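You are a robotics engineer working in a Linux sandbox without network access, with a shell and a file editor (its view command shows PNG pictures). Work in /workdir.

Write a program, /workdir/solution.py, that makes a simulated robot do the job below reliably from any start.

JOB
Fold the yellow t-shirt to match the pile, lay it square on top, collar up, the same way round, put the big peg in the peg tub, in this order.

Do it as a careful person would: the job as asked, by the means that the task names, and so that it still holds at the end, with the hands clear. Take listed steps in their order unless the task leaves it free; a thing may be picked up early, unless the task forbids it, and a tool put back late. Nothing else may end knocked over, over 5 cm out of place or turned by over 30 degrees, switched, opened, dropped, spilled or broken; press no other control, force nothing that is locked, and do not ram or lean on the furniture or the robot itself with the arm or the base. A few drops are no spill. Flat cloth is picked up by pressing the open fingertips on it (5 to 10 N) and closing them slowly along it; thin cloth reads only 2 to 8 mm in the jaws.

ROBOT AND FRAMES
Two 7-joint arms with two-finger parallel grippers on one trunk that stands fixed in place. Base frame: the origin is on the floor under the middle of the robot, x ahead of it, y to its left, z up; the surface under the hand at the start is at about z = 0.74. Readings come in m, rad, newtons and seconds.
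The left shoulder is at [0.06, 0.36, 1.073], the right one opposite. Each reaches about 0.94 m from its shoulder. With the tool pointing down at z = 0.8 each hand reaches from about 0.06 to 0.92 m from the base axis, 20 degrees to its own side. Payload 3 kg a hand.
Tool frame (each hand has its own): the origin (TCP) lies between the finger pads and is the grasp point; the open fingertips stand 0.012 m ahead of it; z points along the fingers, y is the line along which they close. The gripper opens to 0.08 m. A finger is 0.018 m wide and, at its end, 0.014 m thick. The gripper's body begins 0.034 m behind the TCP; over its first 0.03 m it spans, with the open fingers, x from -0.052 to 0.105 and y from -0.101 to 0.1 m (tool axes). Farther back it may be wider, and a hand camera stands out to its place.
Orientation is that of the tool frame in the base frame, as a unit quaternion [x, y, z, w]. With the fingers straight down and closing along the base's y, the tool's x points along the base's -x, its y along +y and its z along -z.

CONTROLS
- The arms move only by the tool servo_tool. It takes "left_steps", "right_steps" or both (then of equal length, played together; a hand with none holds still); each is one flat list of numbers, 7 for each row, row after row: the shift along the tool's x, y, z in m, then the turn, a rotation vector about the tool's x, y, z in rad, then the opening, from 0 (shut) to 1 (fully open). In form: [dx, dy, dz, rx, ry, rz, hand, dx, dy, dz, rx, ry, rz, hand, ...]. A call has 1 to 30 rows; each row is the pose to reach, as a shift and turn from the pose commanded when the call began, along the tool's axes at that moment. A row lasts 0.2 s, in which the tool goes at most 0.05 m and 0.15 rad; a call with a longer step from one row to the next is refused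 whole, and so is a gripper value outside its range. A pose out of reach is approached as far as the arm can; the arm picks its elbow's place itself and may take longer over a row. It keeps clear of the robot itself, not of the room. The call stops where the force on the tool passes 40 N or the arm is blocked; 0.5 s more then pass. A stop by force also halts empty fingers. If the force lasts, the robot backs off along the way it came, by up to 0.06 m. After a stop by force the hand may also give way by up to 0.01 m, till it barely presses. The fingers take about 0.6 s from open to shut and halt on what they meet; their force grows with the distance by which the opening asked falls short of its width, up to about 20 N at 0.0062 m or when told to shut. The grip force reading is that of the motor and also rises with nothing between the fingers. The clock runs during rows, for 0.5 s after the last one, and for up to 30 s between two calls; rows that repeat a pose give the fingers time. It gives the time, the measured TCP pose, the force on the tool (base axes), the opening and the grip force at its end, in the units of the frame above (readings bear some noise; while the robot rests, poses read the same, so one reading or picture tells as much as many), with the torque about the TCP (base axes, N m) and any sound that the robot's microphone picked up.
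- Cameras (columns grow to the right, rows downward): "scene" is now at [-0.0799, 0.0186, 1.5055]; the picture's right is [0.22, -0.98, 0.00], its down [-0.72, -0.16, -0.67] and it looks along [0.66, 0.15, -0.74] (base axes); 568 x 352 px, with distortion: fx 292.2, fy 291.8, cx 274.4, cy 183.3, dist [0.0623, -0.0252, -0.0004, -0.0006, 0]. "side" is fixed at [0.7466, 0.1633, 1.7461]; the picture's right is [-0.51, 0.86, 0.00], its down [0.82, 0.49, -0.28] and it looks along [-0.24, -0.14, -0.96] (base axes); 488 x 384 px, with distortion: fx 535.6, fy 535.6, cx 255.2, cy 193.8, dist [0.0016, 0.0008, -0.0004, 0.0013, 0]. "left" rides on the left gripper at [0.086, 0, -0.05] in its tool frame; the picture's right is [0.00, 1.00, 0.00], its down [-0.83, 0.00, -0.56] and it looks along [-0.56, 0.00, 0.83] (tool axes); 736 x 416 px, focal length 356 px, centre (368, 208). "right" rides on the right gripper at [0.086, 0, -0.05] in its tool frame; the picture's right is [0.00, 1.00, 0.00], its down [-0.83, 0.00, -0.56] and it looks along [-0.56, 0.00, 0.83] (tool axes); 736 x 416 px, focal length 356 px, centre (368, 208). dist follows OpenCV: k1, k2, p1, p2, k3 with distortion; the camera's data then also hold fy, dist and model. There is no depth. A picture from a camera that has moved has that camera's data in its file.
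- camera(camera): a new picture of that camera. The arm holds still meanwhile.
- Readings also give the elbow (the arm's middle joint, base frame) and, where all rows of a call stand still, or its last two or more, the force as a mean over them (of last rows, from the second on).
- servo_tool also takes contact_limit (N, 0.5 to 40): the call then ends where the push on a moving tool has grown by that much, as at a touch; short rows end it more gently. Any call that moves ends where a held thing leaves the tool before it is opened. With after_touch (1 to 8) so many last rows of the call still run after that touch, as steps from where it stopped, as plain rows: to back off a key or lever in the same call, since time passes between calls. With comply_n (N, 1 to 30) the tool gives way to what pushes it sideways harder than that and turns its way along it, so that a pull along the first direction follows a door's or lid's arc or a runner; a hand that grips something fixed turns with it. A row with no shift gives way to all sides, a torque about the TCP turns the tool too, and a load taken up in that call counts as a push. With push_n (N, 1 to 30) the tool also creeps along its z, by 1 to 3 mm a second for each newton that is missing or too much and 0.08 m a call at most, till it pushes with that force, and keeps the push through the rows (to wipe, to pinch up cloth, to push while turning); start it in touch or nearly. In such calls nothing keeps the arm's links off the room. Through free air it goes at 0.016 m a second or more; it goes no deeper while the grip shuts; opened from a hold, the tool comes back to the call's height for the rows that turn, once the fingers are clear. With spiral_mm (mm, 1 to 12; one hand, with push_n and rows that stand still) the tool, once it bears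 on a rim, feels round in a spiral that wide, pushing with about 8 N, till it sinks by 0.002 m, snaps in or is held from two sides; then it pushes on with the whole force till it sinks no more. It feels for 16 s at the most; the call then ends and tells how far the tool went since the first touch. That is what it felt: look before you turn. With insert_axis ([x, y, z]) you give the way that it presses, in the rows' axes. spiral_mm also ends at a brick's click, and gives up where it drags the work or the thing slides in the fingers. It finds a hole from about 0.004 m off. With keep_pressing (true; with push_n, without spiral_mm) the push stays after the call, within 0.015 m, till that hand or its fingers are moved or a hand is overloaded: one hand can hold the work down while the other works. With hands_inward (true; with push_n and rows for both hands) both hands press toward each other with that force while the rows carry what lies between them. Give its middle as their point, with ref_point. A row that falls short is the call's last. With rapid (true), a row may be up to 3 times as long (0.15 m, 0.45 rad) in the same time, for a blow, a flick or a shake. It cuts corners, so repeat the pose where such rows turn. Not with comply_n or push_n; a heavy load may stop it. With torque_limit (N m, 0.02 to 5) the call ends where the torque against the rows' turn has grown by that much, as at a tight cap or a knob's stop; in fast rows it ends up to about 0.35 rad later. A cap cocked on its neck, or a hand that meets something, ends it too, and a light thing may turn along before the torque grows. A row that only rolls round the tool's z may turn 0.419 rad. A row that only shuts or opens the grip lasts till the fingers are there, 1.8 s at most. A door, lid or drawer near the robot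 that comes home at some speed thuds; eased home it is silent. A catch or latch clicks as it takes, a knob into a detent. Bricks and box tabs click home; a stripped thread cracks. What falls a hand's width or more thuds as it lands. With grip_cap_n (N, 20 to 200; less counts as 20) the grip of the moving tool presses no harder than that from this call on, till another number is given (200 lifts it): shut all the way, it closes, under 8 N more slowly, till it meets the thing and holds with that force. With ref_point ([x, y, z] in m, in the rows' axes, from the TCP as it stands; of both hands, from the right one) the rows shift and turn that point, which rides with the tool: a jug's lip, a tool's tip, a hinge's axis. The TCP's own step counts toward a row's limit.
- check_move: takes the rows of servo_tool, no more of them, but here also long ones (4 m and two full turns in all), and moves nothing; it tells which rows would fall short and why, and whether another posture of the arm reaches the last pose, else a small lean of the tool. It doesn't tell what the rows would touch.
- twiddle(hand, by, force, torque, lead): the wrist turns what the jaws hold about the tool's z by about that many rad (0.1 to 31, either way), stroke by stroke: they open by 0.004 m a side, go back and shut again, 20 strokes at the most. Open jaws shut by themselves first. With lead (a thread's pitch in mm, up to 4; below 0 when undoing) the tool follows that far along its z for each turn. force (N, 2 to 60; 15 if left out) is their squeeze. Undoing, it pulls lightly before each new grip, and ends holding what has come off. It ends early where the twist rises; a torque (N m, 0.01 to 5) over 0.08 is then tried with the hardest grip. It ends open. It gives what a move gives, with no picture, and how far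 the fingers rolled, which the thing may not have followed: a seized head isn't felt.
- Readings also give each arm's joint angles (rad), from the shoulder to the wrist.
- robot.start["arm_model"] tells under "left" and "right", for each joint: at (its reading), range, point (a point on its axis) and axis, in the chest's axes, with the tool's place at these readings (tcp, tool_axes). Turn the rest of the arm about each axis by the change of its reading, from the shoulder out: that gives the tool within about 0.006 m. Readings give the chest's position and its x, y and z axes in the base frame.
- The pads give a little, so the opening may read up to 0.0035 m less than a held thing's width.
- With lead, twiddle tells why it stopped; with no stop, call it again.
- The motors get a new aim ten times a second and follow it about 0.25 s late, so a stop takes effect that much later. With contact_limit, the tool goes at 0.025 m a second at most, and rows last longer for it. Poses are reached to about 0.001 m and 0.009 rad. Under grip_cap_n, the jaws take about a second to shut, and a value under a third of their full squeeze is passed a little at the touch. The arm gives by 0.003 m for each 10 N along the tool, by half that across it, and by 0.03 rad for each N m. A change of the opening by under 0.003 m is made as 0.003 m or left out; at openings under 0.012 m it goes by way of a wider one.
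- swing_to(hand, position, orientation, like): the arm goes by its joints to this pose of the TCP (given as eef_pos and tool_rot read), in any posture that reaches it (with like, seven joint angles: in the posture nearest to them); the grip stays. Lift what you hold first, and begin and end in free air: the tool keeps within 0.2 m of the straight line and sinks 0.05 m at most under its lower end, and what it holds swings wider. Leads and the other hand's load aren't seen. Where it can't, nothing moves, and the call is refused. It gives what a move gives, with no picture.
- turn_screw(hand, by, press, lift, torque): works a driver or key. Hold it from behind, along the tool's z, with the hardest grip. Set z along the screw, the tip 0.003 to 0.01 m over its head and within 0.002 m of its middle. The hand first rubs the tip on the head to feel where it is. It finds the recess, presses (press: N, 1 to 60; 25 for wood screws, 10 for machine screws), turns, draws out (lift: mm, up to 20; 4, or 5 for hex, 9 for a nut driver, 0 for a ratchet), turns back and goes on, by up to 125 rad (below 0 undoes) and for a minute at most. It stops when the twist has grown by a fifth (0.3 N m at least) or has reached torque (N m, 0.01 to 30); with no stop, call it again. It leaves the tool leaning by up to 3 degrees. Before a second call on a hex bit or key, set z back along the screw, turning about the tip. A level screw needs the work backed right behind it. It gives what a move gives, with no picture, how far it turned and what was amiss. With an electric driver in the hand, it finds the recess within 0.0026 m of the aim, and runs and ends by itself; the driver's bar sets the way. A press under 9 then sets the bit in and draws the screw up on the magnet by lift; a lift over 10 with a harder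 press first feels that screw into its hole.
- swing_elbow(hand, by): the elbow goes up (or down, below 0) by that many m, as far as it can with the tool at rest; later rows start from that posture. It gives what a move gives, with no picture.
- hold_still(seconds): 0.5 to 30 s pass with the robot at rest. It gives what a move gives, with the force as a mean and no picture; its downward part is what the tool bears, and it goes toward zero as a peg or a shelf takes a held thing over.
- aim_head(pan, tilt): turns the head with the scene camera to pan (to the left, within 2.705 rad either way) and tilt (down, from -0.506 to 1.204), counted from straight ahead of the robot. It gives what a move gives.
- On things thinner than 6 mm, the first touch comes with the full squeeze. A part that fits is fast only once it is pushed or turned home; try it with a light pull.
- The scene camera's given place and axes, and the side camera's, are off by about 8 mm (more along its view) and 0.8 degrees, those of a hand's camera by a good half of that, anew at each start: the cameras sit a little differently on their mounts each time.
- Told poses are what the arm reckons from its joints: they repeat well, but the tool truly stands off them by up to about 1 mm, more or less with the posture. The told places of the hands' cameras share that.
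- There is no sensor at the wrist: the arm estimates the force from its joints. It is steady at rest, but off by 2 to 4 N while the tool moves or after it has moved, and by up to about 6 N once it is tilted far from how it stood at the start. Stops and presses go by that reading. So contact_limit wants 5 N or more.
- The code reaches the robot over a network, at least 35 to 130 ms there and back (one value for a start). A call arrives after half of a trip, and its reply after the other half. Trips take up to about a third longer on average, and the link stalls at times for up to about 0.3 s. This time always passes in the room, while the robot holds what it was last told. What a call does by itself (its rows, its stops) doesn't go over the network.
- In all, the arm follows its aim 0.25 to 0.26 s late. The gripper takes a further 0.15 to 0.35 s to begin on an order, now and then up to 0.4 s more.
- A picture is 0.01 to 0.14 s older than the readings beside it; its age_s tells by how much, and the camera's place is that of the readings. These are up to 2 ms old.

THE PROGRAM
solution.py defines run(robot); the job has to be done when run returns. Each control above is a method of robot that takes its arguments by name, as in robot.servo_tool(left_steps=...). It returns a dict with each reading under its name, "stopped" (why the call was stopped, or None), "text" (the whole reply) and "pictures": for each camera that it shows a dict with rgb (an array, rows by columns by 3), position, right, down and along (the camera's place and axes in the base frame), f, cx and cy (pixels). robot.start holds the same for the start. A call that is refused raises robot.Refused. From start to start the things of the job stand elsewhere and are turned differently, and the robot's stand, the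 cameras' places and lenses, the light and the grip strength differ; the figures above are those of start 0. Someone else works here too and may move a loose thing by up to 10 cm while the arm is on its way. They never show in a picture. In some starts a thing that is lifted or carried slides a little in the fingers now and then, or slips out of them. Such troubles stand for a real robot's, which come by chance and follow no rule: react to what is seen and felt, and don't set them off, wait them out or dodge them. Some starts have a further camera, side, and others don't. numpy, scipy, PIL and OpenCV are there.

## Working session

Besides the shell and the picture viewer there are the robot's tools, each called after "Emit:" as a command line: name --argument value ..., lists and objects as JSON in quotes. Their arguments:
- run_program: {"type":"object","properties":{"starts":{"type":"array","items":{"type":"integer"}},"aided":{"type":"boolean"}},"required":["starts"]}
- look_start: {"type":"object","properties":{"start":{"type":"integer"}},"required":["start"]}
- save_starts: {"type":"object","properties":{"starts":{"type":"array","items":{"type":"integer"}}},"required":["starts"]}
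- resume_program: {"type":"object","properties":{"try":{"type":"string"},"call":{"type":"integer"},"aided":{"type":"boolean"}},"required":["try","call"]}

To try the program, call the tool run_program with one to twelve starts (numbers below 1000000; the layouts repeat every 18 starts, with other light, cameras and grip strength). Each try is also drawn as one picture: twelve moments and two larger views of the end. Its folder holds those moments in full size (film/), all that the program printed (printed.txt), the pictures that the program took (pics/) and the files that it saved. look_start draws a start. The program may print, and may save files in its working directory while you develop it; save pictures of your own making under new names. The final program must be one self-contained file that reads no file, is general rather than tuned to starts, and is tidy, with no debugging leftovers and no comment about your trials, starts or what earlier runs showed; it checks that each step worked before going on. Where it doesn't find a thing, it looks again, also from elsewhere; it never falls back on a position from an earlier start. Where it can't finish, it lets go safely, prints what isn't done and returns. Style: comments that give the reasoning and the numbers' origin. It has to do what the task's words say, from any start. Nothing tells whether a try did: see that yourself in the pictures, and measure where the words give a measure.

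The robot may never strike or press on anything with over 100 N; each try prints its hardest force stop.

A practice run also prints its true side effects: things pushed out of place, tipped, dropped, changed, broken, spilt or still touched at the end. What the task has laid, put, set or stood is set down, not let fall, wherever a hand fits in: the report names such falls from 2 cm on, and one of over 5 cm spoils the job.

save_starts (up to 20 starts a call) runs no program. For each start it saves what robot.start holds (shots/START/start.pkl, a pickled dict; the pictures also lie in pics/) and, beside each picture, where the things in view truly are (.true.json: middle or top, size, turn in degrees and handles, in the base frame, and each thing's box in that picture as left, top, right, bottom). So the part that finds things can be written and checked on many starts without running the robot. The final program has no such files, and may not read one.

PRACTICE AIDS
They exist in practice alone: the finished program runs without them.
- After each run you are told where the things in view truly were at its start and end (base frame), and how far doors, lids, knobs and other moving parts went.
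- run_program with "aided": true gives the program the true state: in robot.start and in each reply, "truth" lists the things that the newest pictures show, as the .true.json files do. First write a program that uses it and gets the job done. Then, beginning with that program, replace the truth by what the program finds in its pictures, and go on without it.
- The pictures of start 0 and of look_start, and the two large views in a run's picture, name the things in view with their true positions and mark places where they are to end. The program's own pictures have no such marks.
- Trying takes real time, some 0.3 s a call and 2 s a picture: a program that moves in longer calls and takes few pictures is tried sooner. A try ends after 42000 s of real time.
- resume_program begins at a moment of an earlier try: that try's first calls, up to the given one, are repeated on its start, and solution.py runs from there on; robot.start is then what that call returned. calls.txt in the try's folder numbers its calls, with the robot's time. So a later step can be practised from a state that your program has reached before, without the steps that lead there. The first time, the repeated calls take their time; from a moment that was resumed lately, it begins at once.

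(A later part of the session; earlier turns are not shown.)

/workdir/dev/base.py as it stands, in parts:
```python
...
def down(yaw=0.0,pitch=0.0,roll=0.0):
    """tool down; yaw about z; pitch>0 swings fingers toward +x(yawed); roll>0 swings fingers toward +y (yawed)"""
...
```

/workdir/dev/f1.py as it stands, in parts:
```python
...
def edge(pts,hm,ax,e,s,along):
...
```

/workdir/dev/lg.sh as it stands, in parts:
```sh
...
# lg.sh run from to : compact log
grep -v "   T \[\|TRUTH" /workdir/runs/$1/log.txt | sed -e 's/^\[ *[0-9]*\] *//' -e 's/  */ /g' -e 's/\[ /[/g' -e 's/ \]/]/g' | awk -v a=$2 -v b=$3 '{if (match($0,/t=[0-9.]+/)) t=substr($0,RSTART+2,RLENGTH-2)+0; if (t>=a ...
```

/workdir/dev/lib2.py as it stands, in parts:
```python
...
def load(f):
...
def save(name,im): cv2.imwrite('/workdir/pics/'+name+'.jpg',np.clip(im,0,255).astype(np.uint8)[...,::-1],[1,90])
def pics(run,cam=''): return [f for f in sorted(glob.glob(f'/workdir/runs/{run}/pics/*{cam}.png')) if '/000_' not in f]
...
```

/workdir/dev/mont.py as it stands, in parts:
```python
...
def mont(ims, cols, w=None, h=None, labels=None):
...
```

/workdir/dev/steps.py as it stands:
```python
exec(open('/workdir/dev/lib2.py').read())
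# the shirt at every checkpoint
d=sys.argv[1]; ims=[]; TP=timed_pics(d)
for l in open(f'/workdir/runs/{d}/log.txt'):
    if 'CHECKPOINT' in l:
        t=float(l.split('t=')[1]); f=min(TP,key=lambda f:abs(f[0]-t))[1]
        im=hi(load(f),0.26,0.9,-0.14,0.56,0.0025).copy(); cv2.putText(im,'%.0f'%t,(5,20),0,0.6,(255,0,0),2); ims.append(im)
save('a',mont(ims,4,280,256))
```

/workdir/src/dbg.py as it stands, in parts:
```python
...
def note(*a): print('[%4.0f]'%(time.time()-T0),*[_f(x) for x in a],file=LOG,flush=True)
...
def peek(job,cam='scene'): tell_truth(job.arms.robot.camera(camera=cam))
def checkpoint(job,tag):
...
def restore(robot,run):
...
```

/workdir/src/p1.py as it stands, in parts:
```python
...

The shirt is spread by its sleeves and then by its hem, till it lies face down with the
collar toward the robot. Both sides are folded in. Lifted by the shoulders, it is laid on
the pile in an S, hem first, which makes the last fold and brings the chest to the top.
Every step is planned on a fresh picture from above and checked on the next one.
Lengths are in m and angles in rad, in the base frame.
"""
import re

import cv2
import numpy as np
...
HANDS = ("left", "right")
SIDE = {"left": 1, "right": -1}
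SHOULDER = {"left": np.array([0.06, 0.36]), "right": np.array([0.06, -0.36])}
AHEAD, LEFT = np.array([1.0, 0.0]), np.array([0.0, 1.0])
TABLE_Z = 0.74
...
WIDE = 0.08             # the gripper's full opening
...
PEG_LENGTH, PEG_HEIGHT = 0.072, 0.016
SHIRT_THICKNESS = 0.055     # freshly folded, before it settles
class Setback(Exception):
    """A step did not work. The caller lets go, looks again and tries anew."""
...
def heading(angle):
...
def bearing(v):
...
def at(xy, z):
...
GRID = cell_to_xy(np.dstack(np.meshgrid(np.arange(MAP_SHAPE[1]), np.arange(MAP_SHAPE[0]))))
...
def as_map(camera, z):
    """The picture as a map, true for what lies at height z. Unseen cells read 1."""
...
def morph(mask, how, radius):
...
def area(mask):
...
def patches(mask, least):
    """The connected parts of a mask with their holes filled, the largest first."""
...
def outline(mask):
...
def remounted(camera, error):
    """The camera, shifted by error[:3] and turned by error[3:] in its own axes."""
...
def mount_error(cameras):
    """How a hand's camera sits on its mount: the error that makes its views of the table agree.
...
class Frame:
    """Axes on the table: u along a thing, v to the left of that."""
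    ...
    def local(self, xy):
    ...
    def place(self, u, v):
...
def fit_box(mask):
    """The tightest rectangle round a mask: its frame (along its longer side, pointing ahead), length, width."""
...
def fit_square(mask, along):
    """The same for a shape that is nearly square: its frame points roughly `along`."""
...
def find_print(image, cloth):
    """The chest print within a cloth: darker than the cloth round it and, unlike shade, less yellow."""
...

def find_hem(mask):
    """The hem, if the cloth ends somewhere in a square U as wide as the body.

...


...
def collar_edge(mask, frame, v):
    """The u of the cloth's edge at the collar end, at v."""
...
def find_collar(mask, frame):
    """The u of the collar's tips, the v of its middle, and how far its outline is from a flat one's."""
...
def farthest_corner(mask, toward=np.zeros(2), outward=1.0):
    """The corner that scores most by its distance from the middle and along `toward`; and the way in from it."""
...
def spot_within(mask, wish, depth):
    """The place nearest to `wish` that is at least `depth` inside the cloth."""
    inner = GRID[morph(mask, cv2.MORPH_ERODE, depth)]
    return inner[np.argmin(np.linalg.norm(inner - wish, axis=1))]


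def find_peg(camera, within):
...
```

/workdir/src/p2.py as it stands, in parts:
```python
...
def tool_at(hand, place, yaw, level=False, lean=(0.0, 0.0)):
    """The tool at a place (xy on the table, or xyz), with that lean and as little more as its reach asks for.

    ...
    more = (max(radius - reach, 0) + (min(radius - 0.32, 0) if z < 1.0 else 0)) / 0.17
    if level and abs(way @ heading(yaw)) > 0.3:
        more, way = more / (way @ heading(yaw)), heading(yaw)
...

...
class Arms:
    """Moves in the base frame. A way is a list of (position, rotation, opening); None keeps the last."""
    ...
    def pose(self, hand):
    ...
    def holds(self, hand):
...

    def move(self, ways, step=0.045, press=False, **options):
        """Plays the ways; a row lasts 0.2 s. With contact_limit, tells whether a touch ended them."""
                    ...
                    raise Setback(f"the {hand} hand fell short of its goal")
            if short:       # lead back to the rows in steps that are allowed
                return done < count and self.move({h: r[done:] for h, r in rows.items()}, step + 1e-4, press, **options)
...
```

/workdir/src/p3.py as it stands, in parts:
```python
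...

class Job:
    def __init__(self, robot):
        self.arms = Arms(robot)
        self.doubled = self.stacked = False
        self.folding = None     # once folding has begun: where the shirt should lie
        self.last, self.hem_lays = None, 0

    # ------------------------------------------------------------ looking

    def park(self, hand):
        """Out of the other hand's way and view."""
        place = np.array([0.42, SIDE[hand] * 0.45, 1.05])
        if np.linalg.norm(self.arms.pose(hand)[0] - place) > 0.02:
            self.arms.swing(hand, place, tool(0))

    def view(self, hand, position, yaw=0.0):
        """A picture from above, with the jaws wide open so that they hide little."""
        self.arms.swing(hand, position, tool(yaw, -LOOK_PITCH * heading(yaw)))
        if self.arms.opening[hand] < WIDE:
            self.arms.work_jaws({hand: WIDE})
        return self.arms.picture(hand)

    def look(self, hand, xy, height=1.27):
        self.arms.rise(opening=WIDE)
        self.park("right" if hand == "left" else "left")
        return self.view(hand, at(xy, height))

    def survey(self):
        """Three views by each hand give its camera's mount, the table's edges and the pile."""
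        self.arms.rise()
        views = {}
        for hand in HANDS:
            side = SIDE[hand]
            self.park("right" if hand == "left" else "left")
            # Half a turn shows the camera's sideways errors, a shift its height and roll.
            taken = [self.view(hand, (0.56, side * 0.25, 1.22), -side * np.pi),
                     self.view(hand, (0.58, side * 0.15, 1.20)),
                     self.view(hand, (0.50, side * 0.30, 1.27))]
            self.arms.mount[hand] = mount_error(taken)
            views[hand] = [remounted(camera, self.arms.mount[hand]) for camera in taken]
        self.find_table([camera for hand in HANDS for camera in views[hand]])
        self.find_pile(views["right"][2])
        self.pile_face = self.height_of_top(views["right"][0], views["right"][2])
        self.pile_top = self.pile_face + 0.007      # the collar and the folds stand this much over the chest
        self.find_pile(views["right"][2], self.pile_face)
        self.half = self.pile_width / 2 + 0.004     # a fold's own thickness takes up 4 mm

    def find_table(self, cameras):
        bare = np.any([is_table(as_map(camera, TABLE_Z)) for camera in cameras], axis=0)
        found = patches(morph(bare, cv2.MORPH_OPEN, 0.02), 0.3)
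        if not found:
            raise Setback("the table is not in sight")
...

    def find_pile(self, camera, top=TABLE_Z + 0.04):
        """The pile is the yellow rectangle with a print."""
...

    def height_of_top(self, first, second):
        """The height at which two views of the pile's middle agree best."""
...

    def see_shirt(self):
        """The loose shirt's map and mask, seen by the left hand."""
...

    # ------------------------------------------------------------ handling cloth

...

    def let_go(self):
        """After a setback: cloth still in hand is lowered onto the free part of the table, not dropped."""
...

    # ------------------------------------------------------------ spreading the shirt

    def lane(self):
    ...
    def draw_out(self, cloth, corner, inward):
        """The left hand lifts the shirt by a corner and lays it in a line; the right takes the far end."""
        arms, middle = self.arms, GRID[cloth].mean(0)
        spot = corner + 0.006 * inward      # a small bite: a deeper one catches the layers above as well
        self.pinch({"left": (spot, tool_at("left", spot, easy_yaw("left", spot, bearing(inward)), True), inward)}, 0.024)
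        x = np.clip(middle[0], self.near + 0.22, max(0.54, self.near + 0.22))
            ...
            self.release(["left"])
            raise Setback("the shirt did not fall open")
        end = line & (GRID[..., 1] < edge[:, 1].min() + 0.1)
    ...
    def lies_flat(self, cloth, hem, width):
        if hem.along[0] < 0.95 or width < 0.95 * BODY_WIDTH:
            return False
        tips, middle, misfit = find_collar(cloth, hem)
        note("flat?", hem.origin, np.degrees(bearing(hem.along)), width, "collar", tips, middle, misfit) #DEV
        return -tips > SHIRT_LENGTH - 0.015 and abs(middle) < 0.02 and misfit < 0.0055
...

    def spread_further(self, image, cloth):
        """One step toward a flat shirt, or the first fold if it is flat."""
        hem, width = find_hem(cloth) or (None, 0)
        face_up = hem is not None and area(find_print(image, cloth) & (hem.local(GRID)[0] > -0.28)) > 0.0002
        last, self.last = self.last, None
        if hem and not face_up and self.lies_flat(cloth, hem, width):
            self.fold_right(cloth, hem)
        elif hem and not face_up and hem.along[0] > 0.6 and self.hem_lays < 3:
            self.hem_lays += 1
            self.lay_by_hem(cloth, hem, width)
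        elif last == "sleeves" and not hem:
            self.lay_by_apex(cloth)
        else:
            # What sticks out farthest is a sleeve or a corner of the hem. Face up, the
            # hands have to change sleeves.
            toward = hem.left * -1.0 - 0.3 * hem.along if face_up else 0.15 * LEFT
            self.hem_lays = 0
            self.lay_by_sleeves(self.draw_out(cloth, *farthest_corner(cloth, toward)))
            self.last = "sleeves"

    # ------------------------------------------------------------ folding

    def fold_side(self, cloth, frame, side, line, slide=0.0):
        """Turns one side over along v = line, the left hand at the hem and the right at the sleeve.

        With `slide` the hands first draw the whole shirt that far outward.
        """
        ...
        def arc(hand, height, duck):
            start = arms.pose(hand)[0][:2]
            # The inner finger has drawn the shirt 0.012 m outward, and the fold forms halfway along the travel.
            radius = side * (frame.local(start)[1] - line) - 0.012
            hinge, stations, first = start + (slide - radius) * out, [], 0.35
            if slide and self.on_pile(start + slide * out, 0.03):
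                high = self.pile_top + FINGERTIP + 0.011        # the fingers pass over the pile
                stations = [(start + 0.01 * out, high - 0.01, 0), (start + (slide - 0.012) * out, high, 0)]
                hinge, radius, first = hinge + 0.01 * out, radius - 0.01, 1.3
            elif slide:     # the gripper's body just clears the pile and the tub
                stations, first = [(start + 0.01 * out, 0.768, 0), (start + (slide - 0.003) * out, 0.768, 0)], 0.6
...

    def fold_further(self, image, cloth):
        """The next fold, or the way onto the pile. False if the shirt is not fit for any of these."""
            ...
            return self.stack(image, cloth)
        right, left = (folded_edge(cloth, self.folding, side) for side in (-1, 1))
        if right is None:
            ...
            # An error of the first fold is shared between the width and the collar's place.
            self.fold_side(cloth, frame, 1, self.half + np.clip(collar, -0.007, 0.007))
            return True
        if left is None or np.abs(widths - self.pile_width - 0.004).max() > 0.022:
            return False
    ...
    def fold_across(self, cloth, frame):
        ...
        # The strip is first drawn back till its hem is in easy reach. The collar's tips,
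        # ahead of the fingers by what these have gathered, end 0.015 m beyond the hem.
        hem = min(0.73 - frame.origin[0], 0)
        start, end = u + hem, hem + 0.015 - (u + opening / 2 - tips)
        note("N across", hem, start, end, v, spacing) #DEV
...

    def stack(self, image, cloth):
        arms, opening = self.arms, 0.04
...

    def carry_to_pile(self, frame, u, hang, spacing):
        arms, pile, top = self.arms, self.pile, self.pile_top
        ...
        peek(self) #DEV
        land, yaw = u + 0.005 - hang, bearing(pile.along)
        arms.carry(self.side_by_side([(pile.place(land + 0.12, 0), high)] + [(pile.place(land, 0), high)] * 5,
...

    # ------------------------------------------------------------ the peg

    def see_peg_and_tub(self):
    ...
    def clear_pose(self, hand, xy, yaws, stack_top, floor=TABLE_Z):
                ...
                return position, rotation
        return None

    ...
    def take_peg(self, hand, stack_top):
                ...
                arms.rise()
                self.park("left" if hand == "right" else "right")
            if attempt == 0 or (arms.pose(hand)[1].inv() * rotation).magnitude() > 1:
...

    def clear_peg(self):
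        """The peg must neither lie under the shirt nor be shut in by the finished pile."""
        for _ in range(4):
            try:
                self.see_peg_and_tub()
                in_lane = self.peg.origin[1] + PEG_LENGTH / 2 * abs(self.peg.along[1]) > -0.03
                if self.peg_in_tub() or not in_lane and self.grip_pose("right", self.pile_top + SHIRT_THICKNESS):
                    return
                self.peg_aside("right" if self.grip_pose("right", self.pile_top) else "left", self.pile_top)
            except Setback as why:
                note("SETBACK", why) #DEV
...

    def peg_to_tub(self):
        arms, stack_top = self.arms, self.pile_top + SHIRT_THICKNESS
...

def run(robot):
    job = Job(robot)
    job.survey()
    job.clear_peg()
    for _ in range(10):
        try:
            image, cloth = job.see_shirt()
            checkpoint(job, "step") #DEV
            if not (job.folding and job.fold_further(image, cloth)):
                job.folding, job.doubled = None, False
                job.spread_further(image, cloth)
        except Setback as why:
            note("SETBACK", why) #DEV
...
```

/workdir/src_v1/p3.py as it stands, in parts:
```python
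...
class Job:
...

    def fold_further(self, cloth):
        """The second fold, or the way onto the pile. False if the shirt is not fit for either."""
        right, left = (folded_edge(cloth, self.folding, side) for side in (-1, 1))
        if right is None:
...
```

```bash
cd /workdir; for s in 570 575 574; do echo $s; grep -A3 "N across" runs/029_start$s/log.txt | cut -c1-150; t=$(grep -A1 "N across" runs/029_start$s/log.txt | tail -1 | sed -e 's/.*t=\([0-9]*\)\..*/\1/'); awk -v t=$t '$2>t-2 && $2<t+12' runs/029_start$s/calls.txt; done; cat src/x_pack.py | head -30; cat dev/mont.py
```

```text
570
[1358] N across -0.0574 -0.4634 -0.0931 0.0016 0.1343
[1424]   move t=227.9 l [0.696 0.153 0.771] F[-2 -1  1] o2.5 g21 q[ 0.   0.8  0.3 -0. ]| r [0.692 0.014 0.771] F[-1  0  0] o2.2 g22 q[ 0.4  1.   0.2 -
[1450]   move t=229.7 l [0.696 0.152 0.771] F[0 0 1] o23.6 g0 q[ 0.   0.8  0.3 -0. ]| r [0.693 0.014 0.772] F[0 0 0] o24.1 g0 q[ 0.4  1.   0.2 -0.2]| 
[1488]   move t=232.5 l [0.771 0.15  0.809] F[ 0 -1 -1] o23.6 g0 q[ 0.   0.9  0.3 -0.1]| r [0.769 0.012 0.811] F[-1 -1 -1] o24.1 g0 q[ 0.3  1.2  0.3 -
108 227.9 s servo_tool
109 229.7 s servo_tool
110 232.5 s servo_tool
111 233.8 s servo_tool
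112 237.2 s swing_to
575
[1211] N across -0.0809 -0.4822 -0.1150 -0.0001 0.1380
[1279]   move t=207.2 l [0.696 0.187 0.771] F[0 1 2] o2.6 g26 q[-0.1  0.8  0.3 -0.1]| r [0.695 0.047 0.772] F[0 2 2] o2.3 g20 q[ 0.5  1.1  0.1 -0.1]| 
[1302]   move t=209.0 l [0.697 0.186 0.771] F[0 1 1] o24.4 g0 q[-0.1  0.8  0.3 -0.1]| r [0.696 0.046 0.772] F[1 2 1] o24.2 g0 q[ 0.5  1.1  0.1 -0.1]| 
[1332]   move t=211.5 l [0.771 0.184 0.81 ] F[ 0  0 -2] o23.7 g1 q[-0.   0.9  0.3 -0.1]| r [0.771 0.042 0.81 ] F[ 1 -1  0] o24.2 g0 q[0.4 1.2 0.2 0. ]
100 207.2 s servo_tool
101 209.0 s servo_tool
102 211.5 s servo_tool
103 213.2 s servo_tool
104 216.7 s swing_to
574
[1359] N across -0.0671 -0.4747 -0.1012 -0.0013 0.1361
[1428]   move t=247.1 l [0.697 0.159 0.771] F[ 0 -1  1] o2.1 g20 q[-0.   0.8  0.3 -0.1]| r [0.694 0.019 0.77 ] F[ 0 -1  1] o2.1 g19 q[ 0.5  1.   0.1 -
[1456]   move t=248.9 l [0.697 0.159 0.771] F[-1 -2  0] o24.1 g0 q[-0.   0.8  0.3 -0.1]| r [0.694 0.019 0.77 ] F[ 0 -2  1] o24.1 g0 q[ 0.5  1.   0.1 -
[1488]   move t=251.2 l [0.772 0.158 0.81 ] F[-2 -1 -1] o24.1 g0 q[-0.1  1.   0.4 -0.2]| r [0.77  0.018 0.81 ] F[0 0 0] o24.1 g0 q[0.4 1.2 0.2 0. ]| 
112 247.1 s servo_tool
113 248.9 s servo_tool
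114 251.2 s servo_tool
115 252.8 s servo_tool
116 256.3 s swing_to

V=dict(depth=0.019,opening=0.032,over=0.015,z=0.030,sweep=0.05,d2=0.02,o2=0.04)
def side_pics(job):
    peek(job,'left')
def fold_across(self, cloth, frame, width):
    arms=self.arms
    tips, collar, _ = find_collar(cloth, frame)
    shift, spacing, yaw = np.clip(collar, -0.01, 0.01) / 2, np.clip(width - 0.045, 0.125, 0.15), bearing(frame.along)
    u = np.mean([collar_edge(cloth, frame, shift + s * spacing / 2) for s in (1, -1)]) + V["depth"]
    self.pinch({h: (frame.place(u, shift + SIDE[h] * spacing / 2), tool(yaw + OUTWARD[h]), frame.along) for h in HANDS}, V["opening"])
    u = frame.local(np.mean([arms.pose(h)[0][:2] for h in HANDS], axis=0))[0]
    tail = u - tips + V["opening"]/2
    drag = max(frame.origin[0] - 0.016 - 0.75, 0)
    start, end = u - drag, -drag - V["opening"]/2 + V["over"] - tail
    hinge, radius = (start+end)/2, (end-start)/2
    note("N across", tail, drag, start, end)
    st=[(frame.place(start,shift),0.768)]
    st+=[(frame.place(hinge - radius*np.cos(t)*(1-0.15*abs(np.sin(2*t))), shift), 0.76+(TABLE_Z+V["z"]-0.76)*t/np.pi + 0.9*radius*np.sin(t)*(1-0.15*abs(np.sin(2*t)))) for t in np.linspace(np.pi/8,np.pi,8)]
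    arms.carry(self.side_by_side(st,spacing,yaw),0.03)
    side_pics(self)
    arms.work_jaws(dict.fromkeys(HANDS, 0.024), count=3)
    side_pics(self)
    arms.move(self.side_by_side([(frame.place(end + V["sweep"]/2, shift), TABLE_Z + V["z"])], spacing, yaw), 0.012)
    side_pics(self)
    arms.move(self.side_by_side([(frame.place(end + V["sweep"], shift), TABLE_Z + V["z"]),(frame.place(end + V["sweep"]+0.02, shift), TABLE_Z + 0.07)], spacing, yaw), 0.012)
def carry_pack(self, cloth):
    arms=self.arms
    frame,length,width=fit_box(cloth)
    if abs(frame.along[0])<0.7: frame=Frame(frame.origin,across(frame.along)*np.sign(across(frame.along)[0])); length,width=width,length
    back=Frame(frame.origin,-frame.along); spacing=width-0.04; yaw=bearing(frame.along)
import cv2, numpy as np
def mont(ims, cols, w=None, h=None, labels=None):
    if w is None: h,w=ims[0].shape[:2]
    rows=(len(ims)+cols-1)//cols
    M=np.zeros((rows*h,cols*w,3),np.uint8)
    for i,im in enumerate(ims):
        if im.ndim==2: im=np.dstack([im]*3)
        s=min(w/im.shape[1],h/im.shape[0])
        im=cv2.resize(im,(int(im.shape[1]*s),int(im.shape[0]*s)),interpolation=cv2.INTER_AREA if s<1 else cv2.INTER_CUBIC)
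        if labels: cv2.putText(im,str(labels[i]),(4,18),0,0.6,(255,255,255),2)
        M[(i//cols)*h:(i//cols)*h+im.shape[0],(i%cols)*w:(i%cols)*w+im.shape[1]]=im
    return M
```

```bash
cd /workdir; cp -r src src_v2; python3 - <<'E'
import re
def sub(path, a, b, n=1):
    s=open(path).read(); assert s.count(a)>=1,(path,a[:60]); assert n==0 or s.count(a)==n,(path,a[:60],s.count(a)); open(path,'w').write(s.replace(a,b))
def between(path, a, b, new):
    s=open(path).read(); i=s.index(a); j=s.index(b,i) if b else len(s); open(path,'w').write(s[:i]+new+s[j:])
P1,P2,P3='src/p1.py','src/p2.py','src/p3.py'
between(P1,'The shirt is spread by','Every step is planned','''The shirt is spread by its sleeves and then by its hem, till it lies face down with the
collar toward the robot. Both sides are folded in and the shoulders are carried over onto
the hem, which brings the chest to the top. The package is then pinched at its open end
and laid on the pile. If it is not neat, on the table or on the pile, it is folded anew.
''')
sub(P1,'''    inner = GRID[morph(mask, cv2.MORPH_ERODE, depth)]
''','''    inner = GRID[morph(mask, cv2.MORPH_ERODE, depth)]
    if not len(inner):
        raise Setback("too little of the cloth is in sight")
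''')
sub(P1,'''def find_hem(mask):''','''def print_middle(image, cloth):
    """The middle of the print's emblem, which is its largest patch, or None."""
    printed = find_print(image, cloth)
    if area(printed) < 0.0002:
        return None
    return GRID[patches(morph(printed, cv2.MORPH_CLOSE, 0.004), 0)[0]].mean(0)


def find_hem(mask):''')
sub(P2,'if level and abs(way @ heading(yaw)) > 0.3:','if level and abs(way @ heading(yaw)) > 0.6:')
sub(P2,'def move(self, ways, step=0.045, press=False, **options):','def move(self, ways, step=0.045, press=False, shortfalls=8, **options):')
between(P2,'            if short:       # lead back','        return False\n\n    def carry','''            if short and done < count:
                if not shortfalls:
                    raise Setback("the way leads out of reach")
                return self.move({h: r[done:] for h, r in rows.items()}, step + 1e-4, press, shortfalls - 1, **options)
''')
between(P3,'class Job:','    # ------------------------------------------------------------ looking','''class Job:
    def __init__(self, robot):
        self.arms = Arms(robot)
        self.setbacks, self.trouble = 0, ""     # how many in a row, and the last one's reason
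        self.pile = None
        self.start_over()

    def start_over(self):
        self.by_sleeves, self.hem_lays = False, 0   # how the shirt was last laid
        self.folding = None                         # once folding has begun: where it should lie
        self.doubled = self.on_top = False          # the last fold is made; it has been laid on the pile

    def persist(self, step, tries):
        """Repeats a step till it reports that it is done, letting go after each setback."""
        for _ in range(tries):
            try:
                if step():
                    self.setbacks = 0
                    return True
                self.setbacks = 0
            except (Setback, ValueError, self.arms.robot.Refused) as why:   # ValueError: an outline is missing
                note("SETBACK", repr(why), "" if isinstance(why, Setback) else __import__("traceback").format_exc()[-400:]) #DEV
                self.setbacks, self.trouble = self.setbacks + 1, str(why)
                self.let_go()
        return False

    def elsewhere(self, size):
        """No shift at first, and after each setback one in a new direction, so that it is not repeated."""
        return size * heading(2.4 * self.setbacks) * (self.setbacks > 0)

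''')
between(P3,'    def survey(self):','    def find_table','''    def survey(self):
        """Three views by each hand give its camera's mount, the table's edges and the pile."""
        self.arms.rise()
        self.arms.mount, self.pile = {h: np.zeros(6) for h in HANDS}, None
        views, shift = {}, at(self.elsewhere(0.08), 0)
        for hand in HANDS:
            side = SIDE[hand]
            self.park(OTHER[hand])
            # Half a turn shows the camera's sideways errors, a shift its height and roll.
            taken = [self.view(hand, shift + (0.56, side * 0.25, 1.22), -side * np.pi),
                     self.view(hand, shift + (0.58, side * 0.15, 1.20)),
                     self.view(hand, shift + (0.50, side * 0.30, 1.27))]
            self.arms.mount[hand] = mount_error(taken)
            views[hand] = [remounted(camera, self.arms.mount[hand]) for camera in taken]
        self.find_table([camera for hand in HANDS for camera in views[hand]])
        self.pile_face = TABLE_Z + 0.04     # a first guess: two folded shirts
        self.find_pile(views["right"][2])
        self.pile_face = self.height_of_top(views["right"][0], views["right"][2])
        self.pile_top = self.pile_face + 0.007      # the collar and the folds stand this much over the chest
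        self.find_pile(views["right"][2])
        self.half = self.pile_width / 2 + 0.002     # where the sides are folded; the pile's rim is rounded
        return True

''')
between(P3,'    def find_pile(','    def height_of_top','''    def find_pile(self, camera):
        """The pile is a yellow rectangle with a print: the truest one at first, later the one nearest its place."""
        image, found = as_map(camera, self.pile_face), []
        for cloth in self.cloths(image):
            frame, length, width = fit_box(cloth)
            fill, emblem = area(cloth) / (length * width), print_middle(image, cloth)
            off = np.linalg.norm(frame.origin - self.pile.origin) if self.pile else 0
            if fill > 0.85 and length < 0.3 and emblem is not None and off < 0.15:
                found.append((off - 0.1 * fill, frame, length, width, emblem, GRID[cloth][:, 1].max()))
        if not found:
            raise Setback("the pile is not in sight")
        _, self.pile, self.pile_length, self.pile_width, self.pile_print, self.pile_edge = min(found, key=lambda f: f[0])
        note("pile", self.pile.origin, np.degrees(bearing(self.pile.along)), self.pile_length, self.pile_width, self.pile_face, "print", self.pile.local(self.pile_print)) #DEV

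    def look_at_pile(self):
        return self.look("right", self.pile.origin + 0.04 * AHEAD + self.elsewhere(0.04), 1.2)

''')
between(P3,'    def see_shirt(self):','    # ------------------------------------------------------------ handling cloth','''    def loose_cloth(self, image):
        """The largest cloth beside the pile, or None."""
        image[self.on_pile(GRID, 0.012)] = 1
        # What is left of the pile here, by perspective, is a sliver; the shirt covers 0.03 m2 or more.
        return next((c for c in self.cloths(image) if area(morph(c, cv2.MORPH_OPEN, 0.025)) > 0.006), None)

    def see_shirt(self):
        """The map and the mask of the shirt, if the left hand finds it on its side of the table."""
        views = [((0.54, 0.22), 1.27, 0.005), ((0.60, 0.05), 1.27, 0.005), ((0.48, 0.42), 1.27, 0.005)]
        if self.doubled:    # from straight above, and for the height of a package's edges
            views.insert(0, ((0.63, self.folding.origin[1]), 1.15, 0.016))
        for xy, height, thickness in views:
            image = as_map(self.look("left", xy, height), TABLE_Z + thickness)
            cloth = self.loose_cloth(image)
            if cloth is not None and GRID[cloth][:, 1].mean() > -0.05:
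                return image, cloth
        return None

''')
sub(P3,'self.park("right" if hand == "left" else "left")','self.park(OTHER[hand])')
sub(P3,'self.park("left" if hand == "right" else "right")','self.park(OTHER[hand])')
sub(P1,'SIDE = {"left": 1, "right": -1}\n','SIDE, OTHER = {"left": 1, "right": -1}, {"left": "right", "right": "left"}\n')
sub(P3,'''            raise Setback("the shirt did not fall open")''','''            return None''')
sub(P3,'''lays it in a line; the right takes the far end."""''','''lays it in a line; the right takes the far end.

        Gives the span at which to hold it, or None if it had to be put down again.
        """''')
between(P3,'    def spread_further(','    # ------------------------------------------------------------ folding','''    def spread_further(self, image, cloth):
        """One step toward a flat shirt, or the first fold if it is flat."""
        hem, width = find_hem(cloth) or (None, 0)
        face_up = hem is not None and area(find_print(image, cloth) & (hem.local(GRID)[0] > -0.28)) > 0.0002
        by_sleeves, self.by_sleeves = self.by_sleeves, False
        back_up = hem is not None and not face_up and self.setbacks < 3
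        if back_up and self.lies_flat(cloth, hem, width):
            self.fold_right(cloth, hem)
        elif back_up and hem.along[0] > 0.6 and self.hem_lays < 3:
            self.hem_lays += 1
            self.lay_by_hem(cloth, hem, width)
        elif by_sleeves and not hem:
            self.lay_by_apex(cloth)
        else:
            # What sticks out farthest is a sleeve or a corner of the hem. Face up, the
            # hands have to change sleeves.
            toward = (-hem.left - 0.3 * hem.along if face_up else 0.15 * LEFT) + self.elsewhere(0.6)
            radius = np.linalg.norm(GRID - SHOULDER["left"], axis=-1)
            in_reach = cloth & self.over_table(-0.005) & (radius > 0.27) & (radius < 0.83)
            self.hem_lays = 0
            span = self.draw_out(cloth, *farthest_corner(in_reach, toward))
            if span:
                self.lay_by_sleeves(span)
                self.by_sleeves = True

''')
sub(P3,'''            radius = side * (frame.local(start)[1] - line) - 0.012
''','''            radius = side * (frame.local(start)[1] - line) - 0.012
            if slide:       # drawn along, the shirt lags at the hem and runs ahead at the lifted sleeve
                radius += 0.008 if hand == "left" else -0.004
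''')
sub(P3,"                hinge, radius, first = hinge + 0.01 * out, radius - 0.01, 1.3\n","                first = 1.3\n")
sub(P3,'''            start = arms.pose(hand)[0][:2]
''','''            start = arms.pose(hand)[0][:2]
''')
between(P3,'    def fold_further(','        right, left = (folded_edge','''    def fold_further(self, cloth):
        """The next fold. False if the last one has not come out as it should."""
''')
sub(P3,'np.clip(collar, -0.007, 0.007)','np.clip(collar, -0.005, 0.005)')
sub(P3,'''np.abs(widths - self.pile_width - 0.004).max() > 0.022''','''np.abs(widths - self.pile_width).max() > 0.024''')
sub(P3,'end 0.015 m beyond the hem','end 0.027 m beyond the hem')
sub(P3,'hem + 0.015 - (u','hem + 0.027 - (u')
between(P3,'    def stack(','    def carry_to_pile','''    def neat_package(self, image, cloth):
        """Whether the folded shirt has the pile's size, is square, and shows its chest and collar."""
        frame, length, width = fit_square(cloth, self.folding.along)
        emblem, fill = print_middle(image, cloth), area(cloth) / (length * width)
        note("N pack", frame.origin, np.degrees(bearing(frame.along)), length, width, fill, "print", emblem is not None and frame.local(emblem), "collar", find_collar(cloth, Frame(frame.origin, -frame.along))) #DEV
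        if emblem is None:
            return False
        # The emblem lies 0.13 m behind the collar's tips; a collar that is turned back makes that 0.11 m.
        u, v = frame.local(emblem)
        return (-0.008 < length - self.pile_length < 0.03 and -0.012 < width - self.pile_width < 0.028
                and fill > 0.88 and length / 2 - u > 0.118 and abs(v) < 0.022)

    def neat_pile(self):
        """Whether nothing sticks out of the pile, and the emblem on top lies where the one below does."""
        image = as_map(self.look_at_pile(), self.pile_top + 0.01)
        for cloth in self.cloths(image):
            if (cloth & self.on_pile(GRID, 0)).any():
                u, v = self.pile.local(outline(cloth))
                out = max(np.abs(u).max() - self.pile_length / 2, np.abs(v).max() - self.pile_width / 2)
                emblem = print_middle(image, cloth)
                note("N pile", u.min() + self.pile_length / 2, u.max() - self.pile_length / 2, v.min() + self.pile_width / 2, v.max() - self.pile_width / 2, "print", emblem is not None and np.subtract(self.pile.local(emblem), self.pile.local(self.pile_print))) #DEV
                return out < 0.02 and emblem is not None and np.linalg.norm(emblem - self.pile_print) < 0.025
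        return False

    def stack(self, cloth):
        """Pinches all layers at the package's open end and lays it on the pile."""
        frame, length, width = fit_square(cloth, self.folding.along)
        self.find_pile(self.look_at_pile())
        back, spacing = Frame(frame.origin, -frame.along), width - 0.04
        # The hem ends about 0.02 m behind the shoulders; the far finger scoops it up from beyond its edge.
        u = -np.mean([collar_edge(cloth, back, s * spacing / 2) for s in (1, -1)]) - 0.029
        u = self.pinch_side_by_side(frame, u, 0, spacing, 0.046, -1)
        self.carry_to_pile(frame, u, u + length / 2, spacing)
        self.on_top = True
        self.release(HANDS, self.pile.along)

''')
sub(P3,'land, yaw = u + 0.005 - hang,','land, yaw = u - hang,')
sub(P3,'''    # ------------------------------------------------------------ the peg
''','''    def fetch(self):
        """Brings a shirt that lies on the pile, or beside it out of the left hand's reach, back to the free table."""
        loose = self.loose_cloth(as_map(self.look_at_pile(), TABLE_Z + 0.01))
        xy, surface = self.pile.place(self.pile_length / 2 - 0.03, 0), self.pile_face
        if loose is not None and (not self.on_top or self.setbacks % 2):
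            xy, surface = spot_within(loose, GRID[loose].mean(0), 0.015), TABLE_Z
        self.pinch({"right": (xy, tool_at("right", xy, OUTWARD["right"]), -self.pile.along)}, 0.03, surface)
        self.start_over()
        self.put_down(["right"])
        self.release(["right"])
        self.find_pile(self.look_at_pile())

    def shirt_step(self):
        """Looks at the shirt and takes it one step further. True once it lies neatly on the pile."""
        if self.on_top and self.neat_pile():
            return True
        seen = None if self.on_top else self.see_shirt()
        checkpoint(self, "step") #DEV
        if seen is None:
            self.trouble = "the shirt did not come to lie neatly"
            self.fetch()
        elif self.doubled and self.neat_package(*seen):
            self.stack(seen[1])
        elif self.doubled or not (self.folding and self.fold_further(seen[1])):
            self.folding, self.doubled, self.trouble = None, False, "the shirt did not come to lie flat"
            self.spread_further(*seen)
        return False

    # ------------------------------------------------------------ the peg
''')
between(P3,'    def let_go(self):','    # ------------------------------------------------------------ spreading','''    def put_down(self, hands):
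        """Takes what hangs from these hands to the free part of the table and lowers it till they are down."""
        arms = self.arms
        starts = {h: arms.pose(h)[0] for h in hands}
        middle = np.mean(list(starts.values()), axis=0)
        shift = np.array([max(self.near + 0.2, 0.5), self.lane()[1] - 0.05]) - middle[:2]
        high = 1.3 if middle[1] < self.pile_edge + 0.12 else max(middle[2], 0.9)    # the shirt hangs 0.5 m at most
        for hand in set(HANDS) - set(hands):
            arms.move({hand: [(at(arms.pose(hand)[0], max(arms.pose(hand)[0][2], 0.92)), None, WIDE)]})
            self.park(hand)
        arms.move({h: [(at(p, high),), (at(p[:2] + shift, high),), (at(p[:2] + shift, 0.86),)] for h, p in starts.items()})
        arms.move({h: [(at(arms.pose(h)[0], TABLE_Z + 0.04),)] for h in hands}, contact_limit=8)

    def let_go(self):
        """After a setback: what is still in hand is lowered onto the table, not dropped."""
        arms = self.arms
        held = [h for h in HANDS if arms.holds(h)]
        with suppress(Setback):
            if held and max(arms.pose(h)[0][2] for h in held) > TABLE_Z + 0.05:
                self.put_down(held)
        with suppress(Setback):
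            arms.work_jaws({h: max(arms.opening[h], 0.035) for h in HANDS})
            arms.rise()

''')
sub(P1,'import re\n','import re\nfrom contextlib import suppress\n')
between(P3,'    def clear_peg(self):','    def peg_to_tub','''    def clear_peg(self):
        """True if the peg will neither lie under the shirt nor be shut in by the finished pile; else moves it."""
        self.see_peg_and_tub()
        in_lane = self.peg.origin[1] + PEG_LENGTH / 2 * abs(self.peg.along[1]) > -0.03
        if self.peg_in_tub() or not in_lane and self.grip_pose("right", self.pile_top + SHIRT_THICKNESS):
            return True
        self.peg_aside("right" if self.grip_pose("right", self.pile_top) else "left", self.pile_top)
        return False

''')
between(P3,'def run(robot):',None,'''def run(robot):
    job = Job(robot)
    if not job.persist(job.survey, 4):
        print(f"Not done: the shirt is not folded and the peg is not in the tub, as {job.trouble}.")
        return
    job.persist(job.clear_peg, 4)       # a peg that is not found now may show once the shirt is moved
    # The shirt takes seven steps if all goes well; this leaves room to begin anew several times.
    if not job.persist(job.shirt_step, 45):
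        print(f"Not done: the shirt is not folded on the pile and the peg is not in the tub, as {job.trouble}.")
    elif not job.persist(job.peg_to_tub, 8):
        print(f"Not done: the peg is not in the tub, as {job.trouble or 'it did not stay there'}.")
''')
E
cat > src/x_sweep.py <<'E'

def run(robot):
    job=restore(robot,'029_start%d'%START); arms=job.arms
    for h in HANDS: arms.opening[h]=0.024
    P={h:arms.pose(h)[0] for h in HANDS}
    peek(job,'left'); peek(job,'right')
    for du,z in ((0.015,.77),(0.03,.77),(0.045,.77),(0.06,.775)):
        arms.move({h:[(at(P[h][:2]+du*AHEAD,z),)] for h in HANDS},0.012); peek(job,'left')
E
./build.sh dev x_sweep.py
```

```text
1303 ../solution.py
```

Emit:
resume_program --try "029_start570" --call 109 --aided true

```text
start 570: the program ran to its end; ended at 234 s after 10 calls; force stops 0; side effects: school tee is still touched; picture: runs/030_start570/film.png
truly, at the start (base frame, m): yellow t-shirt middle [0.428, 0.203, 0.762], its own corners (two of the hem, then the upper outer ends) [[0.377, 0.181, 0.743], [0.433, 0.208, 0.742], [0.459, 0.139, 0.741], [0.389, 0.319, 0.742]], the middle of its top edge [0.476, 0.236, 0.742], 22% lying open; big peg middle [0.618, -0.071, 0.748], turned 5.0 degrees; peg tub top [0.58, -0.37, 0.744], turned -90.0 degrees; folded yellow t-shirt middle [0.37, -0.244, 0.771], turned -87.0 degrees; peg tub middle [0.58, -0.37, 0.765], turned -90.0 degrees; folded yellow t-shirt middle [0.37, -0.251, 0.75], turned -90.0 degrees
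truly, at the end (base frame, m): yellow t-shirt middle [0.645, 0.106, 0.754], its own corners (two of the hem, then the upper outer ends) [[0.747, 0.141, 0.756], [0.735, 0.07, 0.756], [0.622, 0.048, 0.76], [0.687, 0.103, 0.745]], the middle of its top edge [0.712, 0.077, 0.785], 27% lying open; big peg middle [0.618, -0.084, 0.748], turned 7.0 degrees; peg tub top [0.58, -0.37, 0.744], turned -90.0 degrees; peg tub middle [0.58, -0.37, 0.765], turned -90.0 degrees
```

```bash
cd /workdir; ls runs | tail -2; cat runs/030_start570/log.txt | cut -c1-260; python3 - <<'E'
exec(open('/workdir/dev/lib2.py').read())
P=pics('030_start570')[-6:]; print(P)
save('a',mont([load(f)['rgb'][60:416,118:618] for f in P],3,500,356))
E
```

```text
029_start575
030_start570
[ 771] TRUTH [[[.709 .147 .757] [.713 .076 .756] [.606 .033 .76] [.659 .099 .745]] [.654 .077 .776] .26 .793 'C' [[.722 .017 .742] [.708 .204 .742] [.526 .189 .762] [.517 .013 .758]]]
[ 772] TRUTH [[[.709 .147 .757] [.713 .076 .756] [.606 .034 .76] [.659 .099 .745]] [.654 .077 .776] .26 .793 'C' [[.722 .017 .742] [.708 .204 .742] [.526 .189 .762] [.517 .013 .758]]]
[ 780]   move t=230.7 l [0.711 0.153 0.77 ] F[ 0 -1  0] o23.6 g0 q[ 0.   0.8  0.3 -0. ]| r [0.708 0.014 0.77 ] F[-3  0 -1] o24.1 g0 q[ 0.4  1.   0.2 -0.2]| 
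[ 781] TRUTH [[[.71 .147 .757] [.713 .076 .756] [.606 .033 .76] [.66 .099 .745]] [.671 .077 .78] .26 .794 'C' [[.723 .018 .742] [.709 .204 .742] [.526 .189 .762] [.517 .013 .758]]]
[ 790]   move t=231.7 l [0.726 0.152 0.77 ] F[0 0 0] o23.6 g0 q[ 0.   0.9  0.3 -0. ]| r [0.722 0.014 0.769] F[-2  1  0] o24.1 g0 q[ 0.4  1.1  0.2 -0.2]| 
[ 790] TRUTH [[[.722 .144 .755] [.719 .073 .756] [.609 .036 .76] [.667 .099 .745]] [.68 .077 .781] .27 .798 'C' [[.725 .014 .742] [.722 .202 .742] [.538 .196 .762] [.519 .022 .762]]]
[ 799]   move t=232.7 l [0.742 0.152 0.77 ] F[-1  0  0] o23.6 g0 q[ 0.   0.9  0.3 -0.1]| r [0.737 0.015 0.771] F[-1  0  1] o24.1 g0 q[ 0.4  1.2  0.2 -0.2]| 
[ 800] TRUTH [[[.736 .143 .755] [.728 .072 .756] [.616 .043 .76] [.679 .102 .745]] [.694 .078 .782] .27 .797 'C' [[.74 .201 .742] [.556 .207 .763] [.525 .035 .762] [.731 .012 .742]]]
[ 808]   move t=233.7 l [0.756 0.153 0.774] F[ 0  0 -1] o23.6 g0 q[-0.   1.   0.3 -0.1]| r [0.754 0.014 0.775] F[-2  1  0] o24.1 g0 q[ 0.4  1.2  0.2 -0.2]| 
[ 809] TRUTH [[[.747 .141 .756] [.735 .07 .756] [.622 .048 .76] [.687 .103 .745]] [.712 .077 .785] .27 .797 'C' [[.754 .198 .742] [.572 .215 .763] [.532 .045 .765] [.735 .01 .742]]]
['/workdir/runs/030_start570/pics/138_left.png', '/workdir/runs/030_start570/pics/139_right.png', '/workdir/runs/030_start570/pics/141_left.png', '/workdir/runs/030_start570/pics/143_left.png', '/workdir/runs/030_start570/pics/145_left.png', '/workdir/runs/030_start570/pics/148_left.png']
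```

View /workdir/pics/a.jpg

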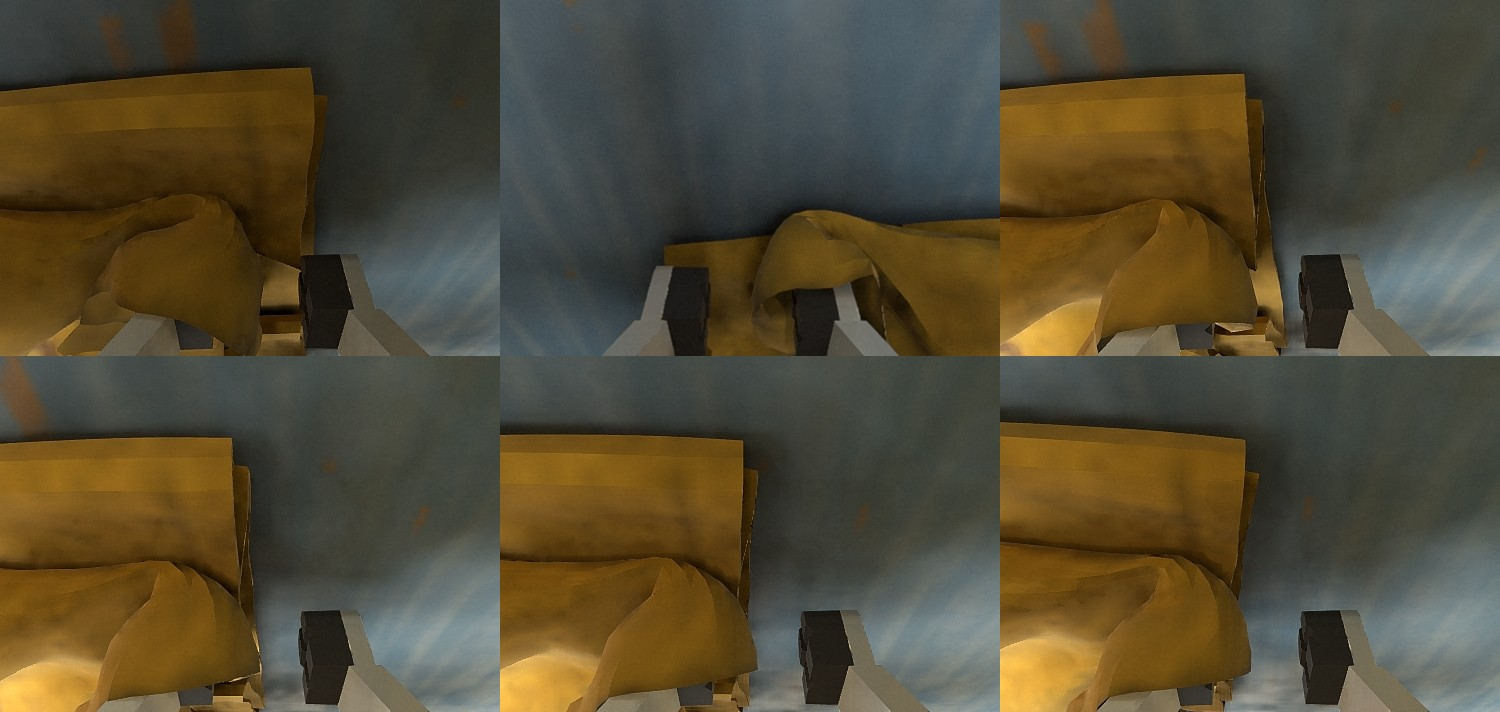

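```bash
cd /workdir; for s in 570 575 558 569; do echo == $s; grep -B16 -A1 "N across" runs/029_start$s/log.txt | grep "TRUTH\|widths" | tail -2 | cut -c8-250;  grep -B1 -A1 "N across" runs/029_start$s/log.txt | sed -e 's/F\[[^]]*\]//g' -e 's/q\[[^]]*\]//g' | cut -c8-250; grep -B2 "N pack" runs/029_start$s/log.txt | grep TRUTH | cut -c8-250; done; python3 dev/steps.py 029_start570
```

```text
== 570
TRUTH [[[.786 .117 .758] [.781 .044 .757] [.461 .046 .756] [.469 .082 .764]] [.36 .09 .742] .55 .783 'C' [[.788 .176 .743] [.373 .176 .749] [.36 .009 .745] [.784 -.014 .742]]]
widths [0.1863 0.1817 0.1788] collar -0.4417 -0.0110 0.0025 yaw -2.2209
  move t=222.2 l [0.386 0.159 0.765]  o2.5 g20 | r [0.377 0.027 0.765]  o2.2 g22 | 
N across -0.0574 -0.4634 -0.0931 0.0016 0.1343
  move t=227.9 l [0.696 0.153 0.771]  o2.5 g21 | r [0.692 0.014 0.771]  o2.2 g22 | 
TRUTH [[[.75 .143 .749] [.736 .071 .752] [.623 .047 .76] [.701 .105 .745]] [.752 .079 .753] .27 .788 'C' [[.776 .168 .769] [.58 .215 .746] [.537 .047 .774] [.723 -.003 .755]]]
== 575
TRUTH [[[.813 .185 .763] [.807 .057 .753] [.494 .05 .761] [.46 .137 .762]] [.39 .14 .742] .55 .777 'C' [[.81 .014 .744] [.816 .21 .747] [.393 .209 .747] [.408 .029 .756]]]
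widths [0.1979 0.1936 0.1849] collar -0.4377 0.0110 0.0030 yaw -1.4700
  move t=201.5 l [0.41  0.185 0.764]  o2.3 g26 | r [0.409 0.047 0.765]  o2.3 g20 | 
N across -0.0809 -0.4822 -0.1150 -0.0001 0.1380
  move t=207.2 l [0.696 0.187 0.771]  o2.6 g26 | r [0.695 0.047 0.772]  o2.3 g20 | 
TRUTH [[[.761 .164 .759] [.741 .062 .751] [.634 .079 .748] [.661 .21 .752]] [.743 .145 .746] .29 .787 'C' [[.767 .216 .742] [.57 .235 .752] [.536 .053 .76] [.737 .02 .742]]]
== 558
TRUTH [[[.776 .12 .75] [.781 .028 .757] [.481 .033 .761] [.439 .071 .758]] [.358 .101 .742] .54 .775 'C' [[.782 .167 .752] [.371 .191 .742] [.363 .014 .748] [.781 -.016 .747]]]
widths [0.1850 0.1817 0.1828] collar -0.4400 -0.0070 0.0029 yaw -4.0069
  move t=229.1 l [0.385 0.17  0.765]  o2.1 g23 | r [0.376 0.031 0.765]  o2.1 g22 | 
N across -0.0531 -0.4566 -0.0891 0.0030 0.1399
  move t=234.7 l [0.699 0.15  0.771]  o2.1 g22 | r [0.69  0.005 0.771]  o2.1 g22 | 
TRUTH [[[.719 .114 .751] [.721 .024 .756] [.607 .054 .751] [.63 .117 .754]] [.721 .075 .747] .27 .778 'C' [[.727 .179 .742] [.535 .179 .763] [.522 -.003 .758] [.716 -.019 .742]]]
== 569
TRUTH [[[.784 .13 .76] [.781 .038 .757] [.477 .026 .755] [.472 .077 .752]] [.368 .102 .742] .54 .775 'C' [[.793 -.003 .749] [.785 .18 .749] [.378 .191 .747] [.375 .011 .746]]]
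widths [0.1826 0.1825 0.1840] collar -0.4386 0.0050 0.0022 yaw -1.4069
  move t=233.1 l [0.392 0.166 0.765]  o2.2 g21 | r [0.387 0.025 0.765]  o2.0 g21 | 
N across -0.0631 -0.4670 -0.0988 0.0011 0.1403
  move t=238.6 l [0.696 0.16  0.771]  o2.2 g21 | r [0.693 0.016 0.771]  o2.0 g21 | 
TRUTH [[[.719 .115 .749] [.716 .039 .756] [.599 .02 .757] [.627 .123 .76]] [.714 .084 .747] .28 .778 'C' [[.726 -.006 .744] [.722 .181 .742] [.523 .18 .75] [.517 .003 .748]]]
```

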